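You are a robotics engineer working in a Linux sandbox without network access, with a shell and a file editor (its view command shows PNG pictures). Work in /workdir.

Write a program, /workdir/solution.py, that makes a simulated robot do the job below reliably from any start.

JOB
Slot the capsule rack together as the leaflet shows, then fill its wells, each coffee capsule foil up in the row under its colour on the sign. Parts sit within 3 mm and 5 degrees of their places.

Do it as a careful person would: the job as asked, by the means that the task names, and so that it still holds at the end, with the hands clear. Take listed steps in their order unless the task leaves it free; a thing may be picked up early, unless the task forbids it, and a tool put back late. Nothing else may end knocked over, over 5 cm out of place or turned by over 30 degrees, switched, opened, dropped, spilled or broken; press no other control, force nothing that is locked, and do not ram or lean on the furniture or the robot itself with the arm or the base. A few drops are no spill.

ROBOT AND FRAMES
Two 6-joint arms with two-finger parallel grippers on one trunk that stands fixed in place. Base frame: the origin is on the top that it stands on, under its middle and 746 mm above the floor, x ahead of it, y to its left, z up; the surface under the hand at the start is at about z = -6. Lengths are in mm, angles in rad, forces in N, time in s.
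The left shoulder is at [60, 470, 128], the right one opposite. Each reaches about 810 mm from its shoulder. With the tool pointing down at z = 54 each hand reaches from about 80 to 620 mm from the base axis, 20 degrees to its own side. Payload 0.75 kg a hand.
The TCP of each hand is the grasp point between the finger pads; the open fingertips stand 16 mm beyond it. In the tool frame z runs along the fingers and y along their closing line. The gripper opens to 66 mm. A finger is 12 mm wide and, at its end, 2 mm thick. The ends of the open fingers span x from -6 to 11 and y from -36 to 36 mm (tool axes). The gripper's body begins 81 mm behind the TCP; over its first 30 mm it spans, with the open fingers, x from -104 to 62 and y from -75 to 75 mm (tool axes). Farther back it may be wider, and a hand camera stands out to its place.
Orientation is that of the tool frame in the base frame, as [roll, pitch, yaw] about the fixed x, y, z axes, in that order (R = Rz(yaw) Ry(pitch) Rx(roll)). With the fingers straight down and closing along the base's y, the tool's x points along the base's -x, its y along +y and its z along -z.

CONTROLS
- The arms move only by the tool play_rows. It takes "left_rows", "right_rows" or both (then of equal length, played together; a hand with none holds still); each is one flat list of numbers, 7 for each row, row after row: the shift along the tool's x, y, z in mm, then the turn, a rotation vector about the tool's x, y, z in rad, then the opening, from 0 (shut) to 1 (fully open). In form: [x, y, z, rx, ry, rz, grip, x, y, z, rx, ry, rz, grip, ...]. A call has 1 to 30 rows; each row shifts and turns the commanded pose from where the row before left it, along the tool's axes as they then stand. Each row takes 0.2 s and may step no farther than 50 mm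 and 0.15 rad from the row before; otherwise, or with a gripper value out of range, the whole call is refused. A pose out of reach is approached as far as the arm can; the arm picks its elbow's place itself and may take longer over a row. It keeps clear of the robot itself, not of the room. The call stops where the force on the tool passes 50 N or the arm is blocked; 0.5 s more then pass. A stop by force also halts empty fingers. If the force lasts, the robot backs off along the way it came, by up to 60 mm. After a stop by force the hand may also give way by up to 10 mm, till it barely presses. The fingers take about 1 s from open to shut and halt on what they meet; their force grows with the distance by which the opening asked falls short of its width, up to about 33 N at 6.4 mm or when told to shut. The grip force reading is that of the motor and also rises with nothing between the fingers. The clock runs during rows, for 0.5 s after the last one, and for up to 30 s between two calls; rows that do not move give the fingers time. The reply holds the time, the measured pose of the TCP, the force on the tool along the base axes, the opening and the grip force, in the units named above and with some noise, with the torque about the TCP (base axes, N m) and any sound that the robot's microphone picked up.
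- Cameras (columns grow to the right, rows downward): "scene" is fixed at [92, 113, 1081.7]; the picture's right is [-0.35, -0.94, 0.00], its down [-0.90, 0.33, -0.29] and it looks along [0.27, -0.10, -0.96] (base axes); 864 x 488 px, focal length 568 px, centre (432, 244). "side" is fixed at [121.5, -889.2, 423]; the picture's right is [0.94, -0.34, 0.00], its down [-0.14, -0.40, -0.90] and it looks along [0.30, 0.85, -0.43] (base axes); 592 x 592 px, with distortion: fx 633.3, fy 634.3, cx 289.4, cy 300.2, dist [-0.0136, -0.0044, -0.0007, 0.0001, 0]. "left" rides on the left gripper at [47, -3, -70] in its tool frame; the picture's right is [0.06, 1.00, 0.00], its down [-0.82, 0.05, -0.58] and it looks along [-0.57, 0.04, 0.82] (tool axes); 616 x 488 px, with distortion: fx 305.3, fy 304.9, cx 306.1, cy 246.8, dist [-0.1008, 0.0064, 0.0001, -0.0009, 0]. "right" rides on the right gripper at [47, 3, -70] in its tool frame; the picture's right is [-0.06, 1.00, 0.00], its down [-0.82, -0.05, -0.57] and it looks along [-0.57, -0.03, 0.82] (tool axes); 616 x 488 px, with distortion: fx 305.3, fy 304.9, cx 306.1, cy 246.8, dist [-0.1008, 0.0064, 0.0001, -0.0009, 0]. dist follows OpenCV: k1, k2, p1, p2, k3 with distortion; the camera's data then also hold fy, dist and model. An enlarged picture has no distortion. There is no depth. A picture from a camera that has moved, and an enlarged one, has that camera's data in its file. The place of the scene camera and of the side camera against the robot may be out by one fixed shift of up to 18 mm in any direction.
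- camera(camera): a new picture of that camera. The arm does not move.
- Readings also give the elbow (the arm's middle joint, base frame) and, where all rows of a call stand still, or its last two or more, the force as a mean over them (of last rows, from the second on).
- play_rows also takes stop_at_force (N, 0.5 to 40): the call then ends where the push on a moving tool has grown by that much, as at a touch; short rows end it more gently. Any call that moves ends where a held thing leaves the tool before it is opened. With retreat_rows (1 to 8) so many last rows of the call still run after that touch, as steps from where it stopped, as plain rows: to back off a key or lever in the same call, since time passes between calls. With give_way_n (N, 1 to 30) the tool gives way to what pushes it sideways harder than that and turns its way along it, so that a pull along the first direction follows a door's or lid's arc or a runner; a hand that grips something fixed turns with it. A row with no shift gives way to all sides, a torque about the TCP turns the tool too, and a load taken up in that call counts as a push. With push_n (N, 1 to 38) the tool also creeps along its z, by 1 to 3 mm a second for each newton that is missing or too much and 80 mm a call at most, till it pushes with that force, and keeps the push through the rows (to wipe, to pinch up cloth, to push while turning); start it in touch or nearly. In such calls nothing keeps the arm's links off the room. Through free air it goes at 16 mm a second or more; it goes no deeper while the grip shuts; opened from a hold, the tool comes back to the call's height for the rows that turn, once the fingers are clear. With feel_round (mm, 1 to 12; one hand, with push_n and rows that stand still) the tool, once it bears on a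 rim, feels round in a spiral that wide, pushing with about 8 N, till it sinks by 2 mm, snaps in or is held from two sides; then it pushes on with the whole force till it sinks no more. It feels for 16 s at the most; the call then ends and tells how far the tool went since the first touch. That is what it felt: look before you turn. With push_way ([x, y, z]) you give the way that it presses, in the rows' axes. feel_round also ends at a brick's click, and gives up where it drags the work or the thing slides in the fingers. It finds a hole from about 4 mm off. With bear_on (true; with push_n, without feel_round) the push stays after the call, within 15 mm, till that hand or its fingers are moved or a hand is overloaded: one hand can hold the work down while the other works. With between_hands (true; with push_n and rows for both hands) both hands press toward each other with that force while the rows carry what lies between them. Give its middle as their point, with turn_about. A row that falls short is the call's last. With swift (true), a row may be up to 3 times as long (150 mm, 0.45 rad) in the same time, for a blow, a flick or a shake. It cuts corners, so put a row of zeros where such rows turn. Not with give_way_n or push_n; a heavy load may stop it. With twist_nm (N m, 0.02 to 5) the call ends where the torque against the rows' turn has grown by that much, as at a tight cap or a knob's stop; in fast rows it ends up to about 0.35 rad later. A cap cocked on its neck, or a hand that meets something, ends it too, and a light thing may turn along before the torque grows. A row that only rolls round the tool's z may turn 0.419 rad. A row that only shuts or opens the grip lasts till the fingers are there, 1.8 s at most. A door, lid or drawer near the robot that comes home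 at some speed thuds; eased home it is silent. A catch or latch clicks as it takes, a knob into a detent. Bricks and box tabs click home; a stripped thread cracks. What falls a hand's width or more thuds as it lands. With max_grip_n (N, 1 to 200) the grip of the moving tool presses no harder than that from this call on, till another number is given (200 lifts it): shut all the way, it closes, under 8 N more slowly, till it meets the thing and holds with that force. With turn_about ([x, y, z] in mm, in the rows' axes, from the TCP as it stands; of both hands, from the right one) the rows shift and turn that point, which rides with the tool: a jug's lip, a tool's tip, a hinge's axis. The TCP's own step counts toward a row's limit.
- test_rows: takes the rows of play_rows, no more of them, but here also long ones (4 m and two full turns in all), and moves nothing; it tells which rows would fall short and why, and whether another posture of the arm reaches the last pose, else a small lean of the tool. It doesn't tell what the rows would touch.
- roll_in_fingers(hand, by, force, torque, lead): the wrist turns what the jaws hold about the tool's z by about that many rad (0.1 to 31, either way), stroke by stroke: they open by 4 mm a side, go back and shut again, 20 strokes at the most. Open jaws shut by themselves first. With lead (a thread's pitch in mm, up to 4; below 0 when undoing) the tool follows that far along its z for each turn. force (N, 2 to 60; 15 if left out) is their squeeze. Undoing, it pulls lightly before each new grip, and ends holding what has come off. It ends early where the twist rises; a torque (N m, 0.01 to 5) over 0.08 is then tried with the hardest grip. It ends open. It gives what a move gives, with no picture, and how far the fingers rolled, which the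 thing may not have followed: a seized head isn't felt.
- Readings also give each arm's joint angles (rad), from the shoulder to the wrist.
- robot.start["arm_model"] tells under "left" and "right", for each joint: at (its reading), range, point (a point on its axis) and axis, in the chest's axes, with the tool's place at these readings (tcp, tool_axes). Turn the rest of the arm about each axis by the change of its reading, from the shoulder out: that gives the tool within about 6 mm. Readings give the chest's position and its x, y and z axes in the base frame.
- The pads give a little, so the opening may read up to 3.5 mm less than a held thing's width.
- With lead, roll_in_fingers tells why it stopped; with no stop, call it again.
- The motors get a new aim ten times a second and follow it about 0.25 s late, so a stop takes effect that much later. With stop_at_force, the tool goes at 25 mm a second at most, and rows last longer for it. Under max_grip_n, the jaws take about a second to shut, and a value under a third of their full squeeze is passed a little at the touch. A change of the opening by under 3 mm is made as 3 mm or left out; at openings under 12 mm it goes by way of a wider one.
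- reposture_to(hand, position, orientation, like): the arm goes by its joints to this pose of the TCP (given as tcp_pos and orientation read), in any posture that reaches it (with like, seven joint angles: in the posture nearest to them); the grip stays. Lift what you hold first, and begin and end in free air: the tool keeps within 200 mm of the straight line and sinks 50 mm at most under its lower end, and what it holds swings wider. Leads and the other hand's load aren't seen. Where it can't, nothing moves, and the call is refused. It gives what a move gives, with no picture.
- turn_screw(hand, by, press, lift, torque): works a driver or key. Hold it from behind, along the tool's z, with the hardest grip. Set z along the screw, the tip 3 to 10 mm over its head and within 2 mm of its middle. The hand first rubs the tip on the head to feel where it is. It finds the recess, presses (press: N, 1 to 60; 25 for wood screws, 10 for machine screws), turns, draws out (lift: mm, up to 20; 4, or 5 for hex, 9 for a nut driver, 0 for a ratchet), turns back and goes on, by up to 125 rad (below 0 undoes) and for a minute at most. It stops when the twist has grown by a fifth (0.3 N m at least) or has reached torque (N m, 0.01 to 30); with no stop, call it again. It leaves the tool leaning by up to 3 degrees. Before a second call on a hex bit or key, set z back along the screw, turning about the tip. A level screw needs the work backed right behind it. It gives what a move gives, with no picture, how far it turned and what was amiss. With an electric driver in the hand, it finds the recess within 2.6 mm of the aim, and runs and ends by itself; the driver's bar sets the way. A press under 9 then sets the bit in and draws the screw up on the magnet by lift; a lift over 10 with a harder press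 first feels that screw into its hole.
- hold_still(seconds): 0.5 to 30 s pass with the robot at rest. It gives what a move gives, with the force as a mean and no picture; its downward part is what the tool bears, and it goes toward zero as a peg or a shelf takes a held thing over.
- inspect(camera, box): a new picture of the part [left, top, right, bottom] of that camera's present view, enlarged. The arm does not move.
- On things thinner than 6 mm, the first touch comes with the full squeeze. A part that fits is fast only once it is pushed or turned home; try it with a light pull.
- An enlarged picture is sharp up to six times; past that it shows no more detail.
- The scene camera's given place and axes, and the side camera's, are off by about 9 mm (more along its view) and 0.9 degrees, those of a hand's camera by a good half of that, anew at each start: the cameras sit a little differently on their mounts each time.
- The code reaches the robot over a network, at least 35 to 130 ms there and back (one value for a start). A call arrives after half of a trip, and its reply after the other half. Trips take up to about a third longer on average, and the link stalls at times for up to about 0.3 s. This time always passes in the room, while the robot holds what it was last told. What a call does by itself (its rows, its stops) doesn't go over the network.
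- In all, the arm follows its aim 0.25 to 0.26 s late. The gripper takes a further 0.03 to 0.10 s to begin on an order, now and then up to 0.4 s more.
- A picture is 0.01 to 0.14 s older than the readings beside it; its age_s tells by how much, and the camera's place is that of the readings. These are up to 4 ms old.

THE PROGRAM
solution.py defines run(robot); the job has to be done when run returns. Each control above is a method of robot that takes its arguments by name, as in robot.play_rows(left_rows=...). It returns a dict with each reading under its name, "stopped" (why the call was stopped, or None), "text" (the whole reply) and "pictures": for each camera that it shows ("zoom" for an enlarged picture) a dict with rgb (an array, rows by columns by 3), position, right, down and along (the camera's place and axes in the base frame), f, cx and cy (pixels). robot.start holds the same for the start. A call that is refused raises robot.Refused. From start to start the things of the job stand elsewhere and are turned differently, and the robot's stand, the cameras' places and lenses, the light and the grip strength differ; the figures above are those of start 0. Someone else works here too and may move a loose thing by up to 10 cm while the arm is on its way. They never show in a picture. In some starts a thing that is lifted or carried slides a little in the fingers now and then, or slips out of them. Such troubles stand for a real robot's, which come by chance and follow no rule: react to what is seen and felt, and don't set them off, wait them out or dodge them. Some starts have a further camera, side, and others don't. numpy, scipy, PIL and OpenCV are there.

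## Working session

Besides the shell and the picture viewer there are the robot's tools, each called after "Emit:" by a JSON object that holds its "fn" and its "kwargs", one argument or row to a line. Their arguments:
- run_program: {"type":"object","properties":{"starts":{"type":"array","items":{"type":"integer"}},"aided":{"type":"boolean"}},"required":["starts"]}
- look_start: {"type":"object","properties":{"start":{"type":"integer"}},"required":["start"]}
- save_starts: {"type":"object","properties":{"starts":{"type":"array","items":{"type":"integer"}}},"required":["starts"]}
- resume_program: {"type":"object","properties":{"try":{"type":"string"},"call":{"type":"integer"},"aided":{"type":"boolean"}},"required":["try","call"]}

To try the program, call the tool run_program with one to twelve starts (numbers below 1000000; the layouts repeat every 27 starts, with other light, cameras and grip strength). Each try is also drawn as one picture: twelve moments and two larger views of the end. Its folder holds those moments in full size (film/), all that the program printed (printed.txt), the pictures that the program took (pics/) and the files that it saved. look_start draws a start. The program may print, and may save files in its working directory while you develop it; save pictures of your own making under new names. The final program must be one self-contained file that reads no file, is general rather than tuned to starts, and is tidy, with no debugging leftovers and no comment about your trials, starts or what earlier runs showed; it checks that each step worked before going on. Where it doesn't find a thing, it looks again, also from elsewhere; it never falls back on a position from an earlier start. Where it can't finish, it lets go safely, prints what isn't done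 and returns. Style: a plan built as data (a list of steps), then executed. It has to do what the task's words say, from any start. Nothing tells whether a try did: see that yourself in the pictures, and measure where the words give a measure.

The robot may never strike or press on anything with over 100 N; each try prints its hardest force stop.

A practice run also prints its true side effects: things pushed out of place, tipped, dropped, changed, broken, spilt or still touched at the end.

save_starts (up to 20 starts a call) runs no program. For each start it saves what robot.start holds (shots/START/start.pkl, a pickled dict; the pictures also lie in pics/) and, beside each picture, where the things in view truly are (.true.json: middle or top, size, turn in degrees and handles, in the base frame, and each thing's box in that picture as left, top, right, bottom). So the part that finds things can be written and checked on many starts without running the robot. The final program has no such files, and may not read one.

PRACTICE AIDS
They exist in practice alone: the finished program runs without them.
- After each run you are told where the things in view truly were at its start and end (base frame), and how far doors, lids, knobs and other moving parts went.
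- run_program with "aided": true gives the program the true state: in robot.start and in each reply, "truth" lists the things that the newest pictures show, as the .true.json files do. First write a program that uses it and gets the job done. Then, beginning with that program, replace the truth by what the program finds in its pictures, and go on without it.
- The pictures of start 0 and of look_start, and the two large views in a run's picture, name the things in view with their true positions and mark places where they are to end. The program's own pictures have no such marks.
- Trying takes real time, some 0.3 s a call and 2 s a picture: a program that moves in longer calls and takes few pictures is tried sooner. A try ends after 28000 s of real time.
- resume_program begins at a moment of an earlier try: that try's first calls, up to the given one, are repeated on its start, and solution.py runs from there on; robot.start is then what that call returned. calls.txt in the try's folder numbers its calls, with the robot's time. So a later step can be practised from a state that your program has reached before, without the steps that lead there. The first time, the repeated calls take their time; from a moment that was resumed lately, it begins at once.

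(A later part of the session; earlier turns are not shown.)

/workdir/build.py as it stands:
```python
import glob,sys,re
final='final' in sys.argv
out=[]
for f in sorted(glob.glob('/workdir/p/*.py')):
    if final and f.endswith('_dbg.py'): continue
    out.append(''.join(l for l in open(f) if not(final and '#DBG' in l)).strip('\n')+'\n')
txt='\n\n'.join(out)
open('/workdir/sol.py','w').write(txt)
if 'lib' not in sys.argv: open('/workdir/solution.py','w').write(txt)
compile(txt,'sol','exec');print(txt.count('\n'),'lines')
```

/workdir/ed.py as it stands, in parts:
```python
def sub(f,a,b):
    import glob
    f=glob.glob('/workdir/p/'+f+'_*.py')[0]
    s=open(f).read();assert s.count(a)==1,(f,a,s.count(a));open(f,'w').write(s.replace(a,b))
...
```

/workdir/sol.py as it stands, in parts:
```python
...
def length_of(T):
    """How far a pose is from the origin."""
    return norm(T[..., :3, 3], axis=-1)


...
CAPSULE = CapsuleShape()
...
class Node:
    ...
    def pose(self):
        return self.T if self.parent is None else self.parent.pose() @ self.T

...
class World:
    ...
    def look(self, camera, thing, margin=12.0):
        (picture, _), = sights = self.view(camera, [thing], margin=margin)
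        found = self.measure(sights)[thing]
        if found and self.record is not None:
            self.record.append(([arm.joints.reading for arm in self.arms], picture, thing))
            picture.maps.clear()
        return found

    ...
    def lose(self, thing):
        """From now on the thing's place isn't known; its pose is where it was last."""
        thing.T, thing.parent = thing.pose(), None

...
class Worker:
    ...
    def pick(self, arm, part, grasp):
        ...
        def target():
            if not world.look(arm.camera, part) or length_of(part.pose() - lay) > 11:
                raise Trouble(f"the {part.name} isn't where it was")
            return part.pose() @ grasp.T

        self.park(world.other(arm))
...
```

```bash
cd /workdir && python - <<'E'
from ed import *
sub('h','''            if not world.look(arm.camera, part) or length_of(part.pose() - lay) > 11:
''','''            if not world.look(arm.camera, part) or length_of(part.pose() - lay) > 11:
                if part.shape is CAPSULE:
                    world.lose(part)
''')
E
python build.py; cat p/g_planner.py
```

```text
2393 lines
# ------------------------------------------------------------------------------------ grasps

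Grasp = collections.namedtuple("Grasp", "T width opening force")


class Handling:
    """How a kind of part is gripped, how it can sway in the fingers, and how it is fitted:
    the heights over its seat at which it enters a guide, and how truly it has to be aimed there."""

    def __init__(self, grasps, turns, slack, force, mass, sway, entries, tolerance):
        self.grasps, self.widths, self.costs = (np.array(column) for column in zip(*grasps))
        self.symmetries = turn(Z, np.arange(turns) * 2 * np.pi / turns)
        self.slack, self.force, self.mass, self.sway = slack, force, mass, sway
        self.entries, self.tolerance = entries, np.array(tolerance)

    def grasp(self, T, width):
        return Grasp(T, width, min(width + self.slack, Arm.FULL_OPENING), self.force)


def pinches(tips, width, leans, yaws=(0, np.pi), rolls=(0,), cost=0.0):
    """Poses of the tool with the fingertips at a point of the part, each with its width and cost. The hand
    comes from above, or from the faces that the rolls about x turn it to, and leans about its closing line."""
    return [(turn(X, roll) @ shift(*tips) @ shift(z=5.5 * abs(np.sin(lean))) @ turn(Z, yaw) @ turn(Y, lean) @ DOWN
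             @ shift(-2.5, 0, -17), width, cost + lean ** 2) for roll in rolls for yaw in yaws for lean in np.radians(leans)]


def board_pinches(points, width, balance, lever):
    return [grasp for x, z in points
            for grasp in pinches((x, 0, z), width, range(-60, 61, 10), cost=((x - balance) / lever) ** 2)]


def flat_pinches(width, rolls):
    """Across a thin board that lies flat; off its middle, they leave that free for the other hand."""
    return [grasp for x in (-45, 0, 45) for depth in (1, -0.5)
            for grasp in pinches((x, 0, -depth), width, range(-30, 31, 15), rolls=rolls, cost=abs(x) / 100 - depth / 2 + 0.5)]


def rim_pinches(leans):
    """The fingertips reach 8 mm past the widest place of a capsule's rim."""
    sines, cosines = np.sin(np.radians(leans)), np.cos(np.radians(leans))
    return [grasp for lean, s, c in zip(leans, sines, cosines)
            for grasp in pinches((-8 * s, 0, 11.5 - 8 * c - 5.5 * abs(s)), 42, [lean], [0])]


# The grasps with rolls are for parts that lie on another face. A shelf is fitted by the bridge between
# two wells, since there is no room for a finger behind it on the rack.
LEANS, FLAT = range(-40, 41, 10), (np.pi / 2, -np.pi / 2)
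HANDLING = {
    SIDE: Handling(board_pinches([(19, -25), (29, -25), (38, -25)], 12, 29, 12),
                   turns=1, slack=16, force=200, mass=0.13, sway=(0.01, 0.03, 0.005),
                   entries=[10], tolerance=(0.7, 0.7, 3, 0.04, 0.015, 0.007)),
    RAIL: Handling(board_pinches([(x, 1) for x in (0, 22, 44)], 6, 0, 35) + flat_pinches(30, FLAT[:1]),
                   turns=2, slack=16, force=200, mass=0.025, sway=(0.01, 0.03, 0.005),
                   entries=[30, 14.5], tolerance=(0.8, 0.8, 3, 0.05, 0.015, 0.008)),
    SIGN: Handling(board_pinches([(x, 6) for x in (-30, -15, 0, 15, 30)], 6, 0, 25) + flat_pinches(62, FLAT),
                   turns=1, slack=16, force=200, mass=0.06, sway=(0.01, 0.03, 0.005),
                   entries=[32, 24, 8], tolerance=(0.8, 0.8, 3, 0.05, 0.015, 0.008)),
    SHELF: Handling(pinches((30, 0, 0), 24, LEANS, FLAT) + pinches((0, 0, -4), 50, LEANS, rolls=[np.pi])
                    + pinches((0, 0, 17), 16, LEANS, rolls=FLAT[:1]),
                    turns=2, slack=16, force=200, mass=0.09, sway=(0.02, 0.03, 0.015),
                    entries=[11.5], tolerance=(0.8, 0.8, 3, 0.04, 0.015, 0.008)),
    CAPSULE: Handling(rim_pinches(range(-110, 111, 10)) + pinches((0, 0, -2), 36, range(-50, 51, 10), [0], [np.pi]),
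                      turns=24, slack=12, force=9, mass=0.012, sway=(0.03, 0.03, 0.03),
                      entries=[WELL_DEPTH], tolerance=(1.2, 1.2, 3, 0.05, 0.05, 1)),
}
# A side that has fallen over is too wide for the fingers but for its post, which is held so lightly that it can turn.
BY_THE_POST = Handling([grasp for roll in FLAT for depth in (3.5, 1.5) for grasp in
                        pinches((SIGN_SLOT, 62 * np.sign(roll), -depth), 20, LEANS, FLAT, [roll], cost=1 / depth)],
                       turns=1, slack=16, force=5, mass=0.13, sway=None, entries=[120], tolerance=None)


def strain(q, spare=0.07):
    """The cost of a posture: high near the ends of the joints' ranges, endless with less than this to spare."""
    room = np.minimum(leeway(q), (q[..., 2] - Q_LOW[2]) / 2)
    return np.where(room > spare, 0.08 / (abs(room) + 0.02) + 0.05 * q[..., 3] ** 2, np.inf)


class Holds:
    """The ways in which an arm can hold a part that rests at T, or that is in the air (None).
    Clearance is checked only for the likely ones."""

    def __init__(self, planner, arm, part, T, as_held=False, handling=None):
        handling = self.handling = handling or HANDLING[part.shape]
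        self.planner, self.arm, self.part, self.T = planner, arm, part, T
        grasps, self.widths, costs = handling.grasps, handling.widths, handling.costs
        if as_held:
            grasps, self.widths, costs = inv(part.T)[None], [arm.width], np.zeros(1)
        self.grasps = handling.symmetries @ grasps[:, None]
        self.cost = np.tile(costs[:, None] / 2, len(handling.symmetries))
        self.checked = np.full(self.cost.shape, T is None)
        if T is not None:
            tools = shift(z=[[[0]], [[handling.entries[0] + 18]]]) @ T @ self.grasps
            self.cost += strain(arm.joints_for(tools), 0 if as_held else 0.07).max(0)
            self.cost[tools[0, ..., Z, Z] > -0.3] = np.inf
            self.cost[planner.failures_near(arm, tools[0]) > 1] = np.inf

    @property
    def best(self):
        return self.cost.min(1)

    def grasp(self, k):
        return self.handling.grasp(self.grasps[k, self.cost[k].argmin()], self.widths[k])

    def settled(self, k):
        """Whether the cost of this grasp is final; if not, its clearance is added in."""
        key = k, self.cost[k].argmin()
        if self.checked[key]:
            return True
        self.checked[key] = True
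        room = self.planner.room_at(self.arm, self.part, self.T, self.grasp(k))
        self.cost[key] += max(2 / room - 0.3, 0) if room > (1 if len(self.cost) > 1 else 0) else np.inf
        return False


def cheapest(costs, settled):
    """The index of the lowest cost that stays so when it is checked, or None."""
    while True:
        table = costs()
        index = np.unravel_index(table.argmin(), table.shape)
        if not np.isfinite(table[index]):
            return None
        if settled(*index):
            return index


def shared_grasp(*ends):
    """The cost of the best grasp that suits all these Holds, and that grasp as the last has it; or None."""
    index = cheapest(lambda: sum(end.best for end in ends), lambda k: all(end.settled(k) for end in ends))
    return index and (sum(end.best[index] for end in ends), ends[-1].grasp(*index))


# ----------------------------------------------------------------------------------- planner

# What to do next with a part: which arm takes it how, and where it is then put down or handed over.
Move = collections.namedtuple("Move", "cost arm grasp place handover", defaults=[None, None])


def cheapest_move(moves):
    return min(moves, key=lambda move: move.cost, default=None)


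def tucked(q):
    return np.array([q[0], -0.7, 1.8, 0, 1.6, q[5]])


class Planner:
    """Finds grasps, viewpoints and ways that keep clear of everything."""
    MARGIN = 25.0
    FAR = 45.0

    def __init__(self, world):
        self.world, self.failed_picks = world, []
        self.random = np.random.default_rng(0)

    def failures_near(self, arm, tools):
        """For each pose of the tool, how often this arm has failed to pick a part up from about there."""
        failed = np.reshape([T for other, T in self.failed_picks if other is arm], (-1, 1, 1, 4, 4))
        return (length_of((tools - failed) @ shift(40, 0, -100)) < 45).sum(0)

    def obstacles(self, without):
        mat = self.world.mat.pose()
        return self.world.solids(without) + [(mat, MAT), (mat, TABLE)] + self.world.out_of_bounds()

    def gap(self, points, solids):
        """For each set of points, its least distance from the solids, up to FAR."""
        gaps = np.full(points.shape[:2], self.FAR)
        low, high = points.min((0, 1)), points.max((0, 1))
        for T, shape in solids:
            corners = apply(T, shape.corners)
            a, b = corners.min(0) - self.FAR, corners.max(0) + self.FAR
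            if (a < high).all() and (b > low).all():
                near = ((points > a) & (points < b)).all(2)
                gaps[near] = np.minimum(gaps[near], shape.distance(apply(inv(T), points[near])))
        return gaps.min(1)

    def clearance(self, arm, postures, width, solids, load=None, step=22):
        """How far the arm, with a load (pose on the tool, shape), keeps from the solids and from itself."""
        _, upper, fore, _, wrist, _, tool = arm.frames(postures)
        hand = [fingers(round(width))[1][::1 if step < 20 else 3], HAND_BODY.points(step)]
        hand = apply(tool, np.vstack(hand + ([apply(load[0], load[1].points(step))] if load else [])))
        links = apply(wrist, WRIST.points(40)), apply(fore, FOREARM.points(45)), apply(upper, UPPER_ARM.corners[1::2])
        gaps = self.gap(np.concatenate([hand, *links], 1), solids)
        for frame, shape in ((upper, UPPER_ARM), (fore, FOREARM)):
            own = shape.distance(apply(inv(frame), hand[:, ::3]).reshape(-1, 3)).reshape(len(hand), -1)
            gaps = np.minimum(gaps, 8 * own.min(1))
        return gaps

    def way_out(self, arm, T, width, solids, load=None):
        """The nearest pose in the clear to which the tool gets from T by rising or, if empty, by backing off."""
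        up, back = np.array([0, 0, 1.0]), -T[:3, Z]
        for direction in [up] if load else [back, unit(up + back), up]:
            poses = shift(*np.outer(direction, [30, 42, 55, 70, 90, 115, 145, 180])) @ T
            postures = arm.joints_for(poses)
            reach = np.cumprod(leeway(postures) > 0).sum()
            if reach:
                gaps = np.minimum(self.clearance(arm, postures[:reach], width, solids, load), 19)
                if gaps.max() > 8 and (load or gaps[:gaps.argmax() + 1].min() > 1):
                    return poses[gaps.argmax()]
        return None

    def room_at(self, arm, part, T, grasp):
        """The least clearance of the hand in taking or leaving the part at T."""
        solids, itself, tool = self.obstacles([part, *self.world.arms]), [(T, part.shape)], T @ grasp.T
        room = self.clearance(arm, arm.joints_for(tool[None]), grasp.opening, solids, step=12)[0]
        for extra, load in ((itself, None), ([], (inv(grasp.T), part.shape))):
            end = self.way_out(arm, tool, grasp.opening, solids + extra, load) if room > 0 else None
            if end is None:
                return 0.0
            postures = arm.joints_for(np.linspace(tool, end, 5)[1:-1])
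            room = min(room, self.clearance(arm, postures, grasp.opening, solids, step=12).min())
        return min(room, self.gap(apply(tool[None], HAND_BODY.points(12)), solids + itself)[0] - 4)

    def lane(self, arm, low, high):
        """The sideways shift that keeps the load clearest of things on its way between two poses of the tool."""
        part = self.world.held_by(arm)
        shifts = np.array([I4] + [shift(r * np.cos(a), r * np.sin(a)) for r in (4, 9) for a in np.arange(8) * np.pi / 4])
        postures = arm.joints_for(shifts[:, None] @ np.linspace(low, high, 5)).reshape(-1, 6)
        gaps = self.clearance(arm, postures, arm.width, self.obstacles([part, *self.world.arms]), (part.T, part.shape), 12)
        return shifts[np.where(leeway(postures) > 0, np.minimum(gaps, 8), -9).reshape(-1, 5).min(1).argmax()]

    def route(self, arm, goal, insist=True):
        """Postures that lead to the goal, directly or over the top, or None."""
        part, start = self.world.held_by(arm), arm.q
        solids, load = self.obstacles([arm, part]), part and (part.T, part.shape)
        width, ends = max(arm.width, arm.opening), np.array([start, goal])
        at_ends, places = self.clearance(arm, ends, width, solids, load), forward(arm.hand, ends)[:, :3, 3]

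        @functools.cache
        def spare(a, b):
            """The least share of the wanted clearance that a leg has."""
            postures = np.linspace(a, b, 2 + int(length([a, b]) / 18))
            away = norm(forward(arm.hand, postures)[:, None, :3, 3] - places, axis=2)
            wanted = np.clip((at_ends - 3 + 0.15 * away).min(1), 1, self.MARGIN)
            return (self.clearance(arm, postures, width, solids, load) / wanted)[1:].min()

        def length(corners):
            return norm(np.diff(corners, axis=0) * (500, 500, 400, 180, 220, 120), axis=1).sum()

        def raised(q, scattered):
            tool = forward(arm.hand, q)
            higher = [q - (0, a, 0, 0, 0, 0) for a in (0.12, 0.3)] + [(q + tucked(q)) / 2, tucked(q)]
            higher += list(inverse(arm.hand, np.r_[shift(z=[50, 120, 200]) @ tool, tool @ shift(z=[-60]),
                                                   shift(*self.random.normal((0, 0, 60), 60, (scattered, 3)).T) @ tool]))
            return [[]] + [[tuple(p)] for p in higher if leeway(p) > 0]

        for share, scattered in ((1, 0), (0.7, 6), (0.45, 10))[:3 if insist else 1]:
            ways = [[tuple(start), *a, *b, tuple(goal)]
                    for a, b in itertools.product(raised(start, scattered), raised(goal, scattered))]
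            ways += [[*way[:2], tuple(tucked(start)), tuple(tucked(goal)), *way[2:]] for way in ways if len(way) == 4]
            for way in sorted(ways, key=lambda way: length(way) + 40 * len(way)):
                if all(spare(*leg) >= share for leg in sorted(itertools.pairwise(way), key=length)):
                    if share < 1: log("   tight route", share)  #DBG
                    return np.array(way[1:])
        return None

    def vantages(self, arm, points, distances, facing=None, extra=()):
        """Postures from which the arm's camera sees the points, with the share of them that it sees."""
        count, uniform = 4000, self.random.uniform
        cameras = (shift(*points.mean(0)) @ turn(Z, uniform(-np.pi, np.pi, count)) @ turn(Y, uniform(0.25, 1.15, count))
                   @ shift(z=uniform(*distances, count)) @ DOWN @ turn(Z, uniform(-np.pi, np.pi, count)) @ turn(X, -0.4))
        postures = arm.joints_for(cameras @ inv(arm.camera.T))
        usable = leeway(postures) > 0.1
        if facing is not None:
            usable &= unit(cameras[:, :3, 3] - points.mean(0)) @ facing > 0.4
        solids = self.world.solids([arm]) + list(extra)
        some = np.flatnonzero(usable)[:120]
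        if not len(some):
            return []
        some = some[self.clearance(arm, postures[some], 66, self.obstacles([arm]) + list(extra)) > 40][:60]
        found = []
        for q, camera in zip(postures[some], cameras[some]):
            eye, local = camera[:3, 3], apply(inv(camera), points)
            framed = (abs(local[:, :2]) < local[:, 2:] * (1.1, 0.85)).all(1)
            clear = in_sight(eye, points + 3 * unit(eye - points), solids + arm.solids(q, 66)[:1])
            found.append((q, np.mean(framed & clear)))
        return found

    def starts(self, part):
        """For each arm that may take the part, or for the one that has it, the ways to hold it."""
        carrier = self.world.carrier(part)
        if carrier:
            return [Holds(self, carrier, part, None, as_held=True)]
        return [Holds(self, arm, part, part.pose()) for arm in self.world.arms]

    def direct(self, part, there):
        """The best Move by which one arm brings the part there, or None."""
        held = bool(self.world.carrier(part))
        return cheapest_move(Move(found[0], start.arm, found[1]) for start in self.starts(part)
                             if (found := shared_grasp(Holds(self, start.arm, part, there, held), start)))

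    def hoist(self, part):
        """The best Move that takes a fallen side by its post, or None."""
        if part.shape is not SIDE or self.world.carrier(part):
            return None
        return cheapest_move(Move(found[0], arm, found[1]) for arm in self.world.arms
                             if (found := shared_grasp(Holds(self, arm, part, part.pose(), handling=BY_THE_POST))))

    def free_places(self, part):
        """Level, empty places to stand the part, those between the arms first."""
        yaws = 1 if part.shape is CAPSULE else 12 // len(HANDLING[part.shape].symmetries)
        x, y, yaw = np.mgrid[-330:150:12, -390:391:30, :yaws].reshape(3, -1)
        poses, mat = shift(x, y, -part.shape.bounds[0, Z]) @ turn(Z, yaw * np.pi / 6), self.world.mat.pose()
        corners = apply(poses, part.shape.corners)
        inside = corners[..., X] - MAT.bounds[0, X]
        poses[inside.max(1) < 0, Z, 3] -= MAT_THICKNESS
        level = (inside.min(1) > 4) | (inside.max(1) < -12)
        level &= (abs(corners[..., Y]).max(1) < MAT.bounds[1, Y]) & (apply(mat, corners)[..., X].min(1) > 60)
        poses, yaw = mat @ poses[level], yaw[level]
        sole = part.shape.points(30)
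        sole = sole[sole[:, Z] < part.shape.bounds[0, Z] + 25]
        gaps = self.gap(apply(poses, sole), self.world.solids([part, *self.world.arms]) + self.world.out_of_bounds())
        reach = np.max([norm(poses[:, :2, 3] - T[:2, 3], axis=1) for T in SHOULDER.values()], 0)
        left, places = np.argsort(reach + abs(poses[:, X, 3] - 200) / 2 - 2 * gaps), []
        left = left[gaps[left] > 20]
        while len(left) and len(places) < 120:
            places.append(poses[left[0]])
            left = left[(yaw[left] != yaw[left[0]]) | (length_of(poses[left] - places[-1]) > 55)]
        return places

    def stopover(self, part, there):
        """The best Move that puts the part down where it can be taken on to there (None: anywhere), or None."""
        arms, starts, held = self.world.arms, self.starts(part), bool(self.world.carrier(part))
        ends, moves = [Holds(self, arm, part, there) for arm in arms], []
        options = [(start, Holds(self, start.arm, part, place, held), end, onward)
                   for place in self.free_places(part) for end in ends
                   for onward in [Holds(self, end.arm, part, place)] for start in starts]

        def hope(option):
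            return (option[0].best + option[1].best).min() + (option[2].best + option[3].best).min()

        for start, down, end, onward in sorted(options, key=hope):
            if (first := shared_grasp(down, start)) and (second := shared_grasp(end, onward)):
                moves.append(Move(first[0] + second[0], start.arm, first[1], down.T))
                if len(moves) > 3:
                    break
        return cheapest_move(moves)

    def handover(self, part, there):
        """The best Move by which one hand passes the part to the other for there (None: for anywhere), or None."""
        return cheapest_move(filter(None, (self.passing(give, Holds(self, self.world.other(give.arm), part, there))
                                           for give in self.starts(part))))

    def passing(self, give, take):
        if take.T is None:
            take.cost[take.grasps[..., Z, Z] > -0.85] = np.inf
        pairs, meetings = np.zeros((len(give.cost), *take.cost.shape)), {}

        def grasps(i, j, s):
            return {give.arm: give.grasp(i), take.arm: take.handling.grasp(take.grasps[j, s], take.widths[j])}

        def apart(a, b):
            hand = np.vstack([fingers(round(a.opening))[1][::3], HAND_BODY.points(22)])
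            return self.gap(apply(a.T @ shift(z=[0, -25, -50]), hand), [(b.T, fingers(round(b.opening))[0]), (b.T, HAND_BODY)]).min()

        def settled(i, j, s):
            a, b = grasps(i, j, s).values()
            if apart(a, b) > 8 and apart(b, a) > 8 and len(meetings) < 60:
                if not (give.settled(i) and take.settled(j)):
                    return False
                meetings[i, j, s] = self.meeting(give.part, grasps(i, j, s))
            pairs[i, j, s] = np.inf if meetings.get((i, j, s)) is None else 0
            return not pairs[i, j, s]

        index = cheapest(lambda: give.best[:, None, None] + take.best[:, None] + pairs, settled)
        return index and Move(give.best[index[0]] + take.best[index[1]], give.arm, give.grasp(index[0]),
                              meetings[index], grasps(*index)[take.arm])

    def meeting(self, part, grasps):
        """A pose in the air at which both arms can hold the part, or None."""
        poses = shift(*self.random.uniform((180, -120, 170), (400, 120, 380), (4000, 3)).T)
        poses[:, :3, :3] = Rotation.from_quat(self.random.normal(size=(len(poses), 4))).as_matrix()
        postures = {arm: arm.joints_for(poses[:, None] @ grasp.T @ shift(z=[0, -60])) for arm, grasp in grasps.items()}
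        cost = sum(strain(q, 0.2).max(1) for q in postures.values()) + poses[:, Z, 3] / 500
        solids = self.obstacles([part, *grasps])
        for k in np.argsort(cost)[:min(np.isfinite(cost).sum(), 40)]:
            if all(self.clearance(arm, q[k], 40, solids, (inv(grasps[arm].T), part.shape)).min() > self.MARGIN
                   for arm, q in postures.items()):
                (a, qa), (b, qb) = postures.items()
                if self.clearance(a, qa[k], 40, b.solids(qb[k, 0])[2:]).min() > self.MARGIN:
                    return poses[k]
        return None
```

Emit:
{"fn": "resume_program", "kwargs": {
  "try": "023_start240",
  "call": 469
}}

```text
start 240: the program ran to its end; ended at 1134 s after 348 calls; force stops 0; side effects: none; picture: runs/026_start240/film.png
truly, at the start (base frame, mm): slate foot middle [384.0, 85.0, 7.0], turned -83.0 degrees; stepped side middle [517.0, 414.0, 88.0], turned -83.0 degrees; stepped side middle [471.0, 408.0, 88.0], turned -83.0 degrees; cross rail middle [386.0, 398.0, 23.0], turned -83.0 degrees; flavour sign middle [428.0, 403.0, 39.0], turned -83.0 degrees; capsule shelf middle [312.0, 389.0, 8.0], turned -82.0 degrees; coffee capsule middle [439.0, -104.0, 12.0], turned -83.0 degrees; coffee capsule middle [456.0, -251.0, 12.0], turned 11.0 degrees; coffee capsule middle [567.0, -16.0, 12.0], turned 22.0 degrees; capsule shelf middle [231.0, 374.0, 8.0], turned -85.0 degrees; coffee capsule middle [515.0, -170.0, 12.0], turned 152.0 degrees; coffee capsule middle [574.0, -88.0, 12.0], turned -67.0 degrees; coffee capsule middle [506.0, -96.0, 12.0], turned 105.0 degrees; capsule shelf middle [380.0, -222.0, 8.0], turned -84.0 degrees; coffee capsule middle [533.0, -317.0, 12.0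], turned -114.0 degrees; coffee capsule middle [403.0, -387.0, 9.0], turned 86.0 degrees
truly, at the end (base frame, mm): slate foot middle [384.0, 86.0, 7.0], turned -83.0 degrees; stepped side middle [395.0, -9.0, 84.0], turned 7.0 degrees; stepped side middle [372.0, 180.0, 84.0], turned 7.0 degrees; cross rail middle [385.0, 86.0, 70.0], turned 97.0 degrees; flavour sign middle [487.0, 98.0, 163.0], turned -83.0 degrees; capsule shelf middle [452.0, 94.0, 118.0], turned 97.0 degrees; coffee capsule middle [444.0, 154.0, 129.0], turned -119.0 degrees; coffee capsule middle [400.0, 88.0, 105.0], turned -70.0 degrees; coffee capsule middle [567.0, -16.0, 12.0], turned 22.0 degrees; capsule shelf middle [400.0, 88.0, 94.0], turned 97.0 degrees; coffee capsule middle [393.0, 148.0, 105.0], turned -154.0 degrees; coffee capsule middle [452.0, 94.0, 129.0], turned 11.0 degrees; coffee capsule middle [459.0, 35.0, 129.0], turned 66.0 degrees; capsule shelf middle [296.0, 76.0, 46.0], turned 97.0 degrees; coffee capsule middle [533.0, -317.0, 12.0], turned -114.0 degrees; coffee capsule middle [403.0, -387.0, 9.0], turned 86.0 degrees
capsule 1 of the top shelf: dropped on purpose
capsule 2 of the top shelf: dropped on purpose
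capsule 3 of the top shelf: dropped on purpose
capsule 1 of the second shelf: dropped on purpose
```

```bash
cd /workdir && ./rec 026_start240 70
```

```text
== 026_start240
 629.0 CHAOS [446.6 -99. 143.]
 629.0 = 13_1r 20
 645.7 found purple c 4 at [442.3 -88.5 11.3] [0. 0. 1.] 0.84 7
 645.7 found purple c 4 at [442.6 -88.2 11.6] [0. 0. 1.] 0.83 12
 662.7 found purple c 4 at [442.7 -87.9 11.6] [0. 0. 1.] 0.74 13
 673.4 = 13_1 35
 673.4 PICK right
 689.5 INSERT right purple c 4
 719.9 = 14_0 76
 719.9 PICK right
 741.5 INSERT right orange c 3
 742.8 CHAOS [581.9 -89.8 88.5]
 742.8 = 14_1r 93
 758.5 no orange c 3 at [661.3 -496.6 10.5] [-0. 1. 0.2] 0.50 44
 758.5 found orange c 3 at [629.6 -70. 3.6] [0. 0. 1.] 0.79 45
 758.5 no orange c 3 at [662.6 -497.7 10.5] [-0. 1. 0.2] 0.49 50
 758.5 found orange c 3 at [628.4 -69.5 11.8] [0. 0.4 -0.9] 0.75 51
 788.3 found orange c 3 at [628.6 -69.8 12.4] [-0. 0.5 -0.9] 0.77 52
 798.5 = 14_1 110
 798.5 PICK right
 819.4 HANDOVER right orange c 3 [5.4 0. 19.1 0. 349.1 0.] [349. 9.6 261.4 -1517.8 -238.2 
 850.1 INSERT left orange c 3
 877.9 = 15_0 170
 877.9 PICK right
 902.4 INSERT right teal c 3
 903.8 CHAOS [516.6 -89.5 117.6]
 903.8 = 15_1r 187
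 919.2 found teal c 3 at [518.4 -87.9 11.7] [0. 0. 1.] 0.84 86
 919.2 found teal c 3 at [518.4 -87.9 11.7] [0. 0. 1.] 0.83 91
 935.9 found teal c 3 at [518.5 -86.7 11.7] [0. -0. 1.] 0.78 92
 946.2 = 15_1 202
 946.2 PICK right
 960.0 INSERT right teal c 3
 981.9 = 16_0 238
 981.9 PICK right
1002.7 INSERT right purple c 3
1004.0 CHAOS [516.7 -163.6 78.]
1004.0 = 16_1r 256
1020.1 found purple c 3 at [541.1 -170.3 11.7] [0. 0. 1.] 0.94 121
1020.1 found purple c 3 at [539.7 -170.6 11.7] [0. 0. 1.] 0.86 126
1037.1 found purple c 3 at [539.9 -170.6 11.7] [0. -0. 1.] 0.89 127
1047.1 = 16_1 271
1047.1 PICK right
1062.0 INSERT right purple c 3
1083.3 = 17_0 308
1083.3 PICK right
1103.5 INSERT right orange c 4
```

```bash
cd /workdir && echo '{}' > opt.json && python build.py && cp -r p p_027 && df -h /workdir | tail -1 && du -sh runs
```

```text
2393 lines
/dev/vda        252G   19G   64G  23% /
17G	runs
```

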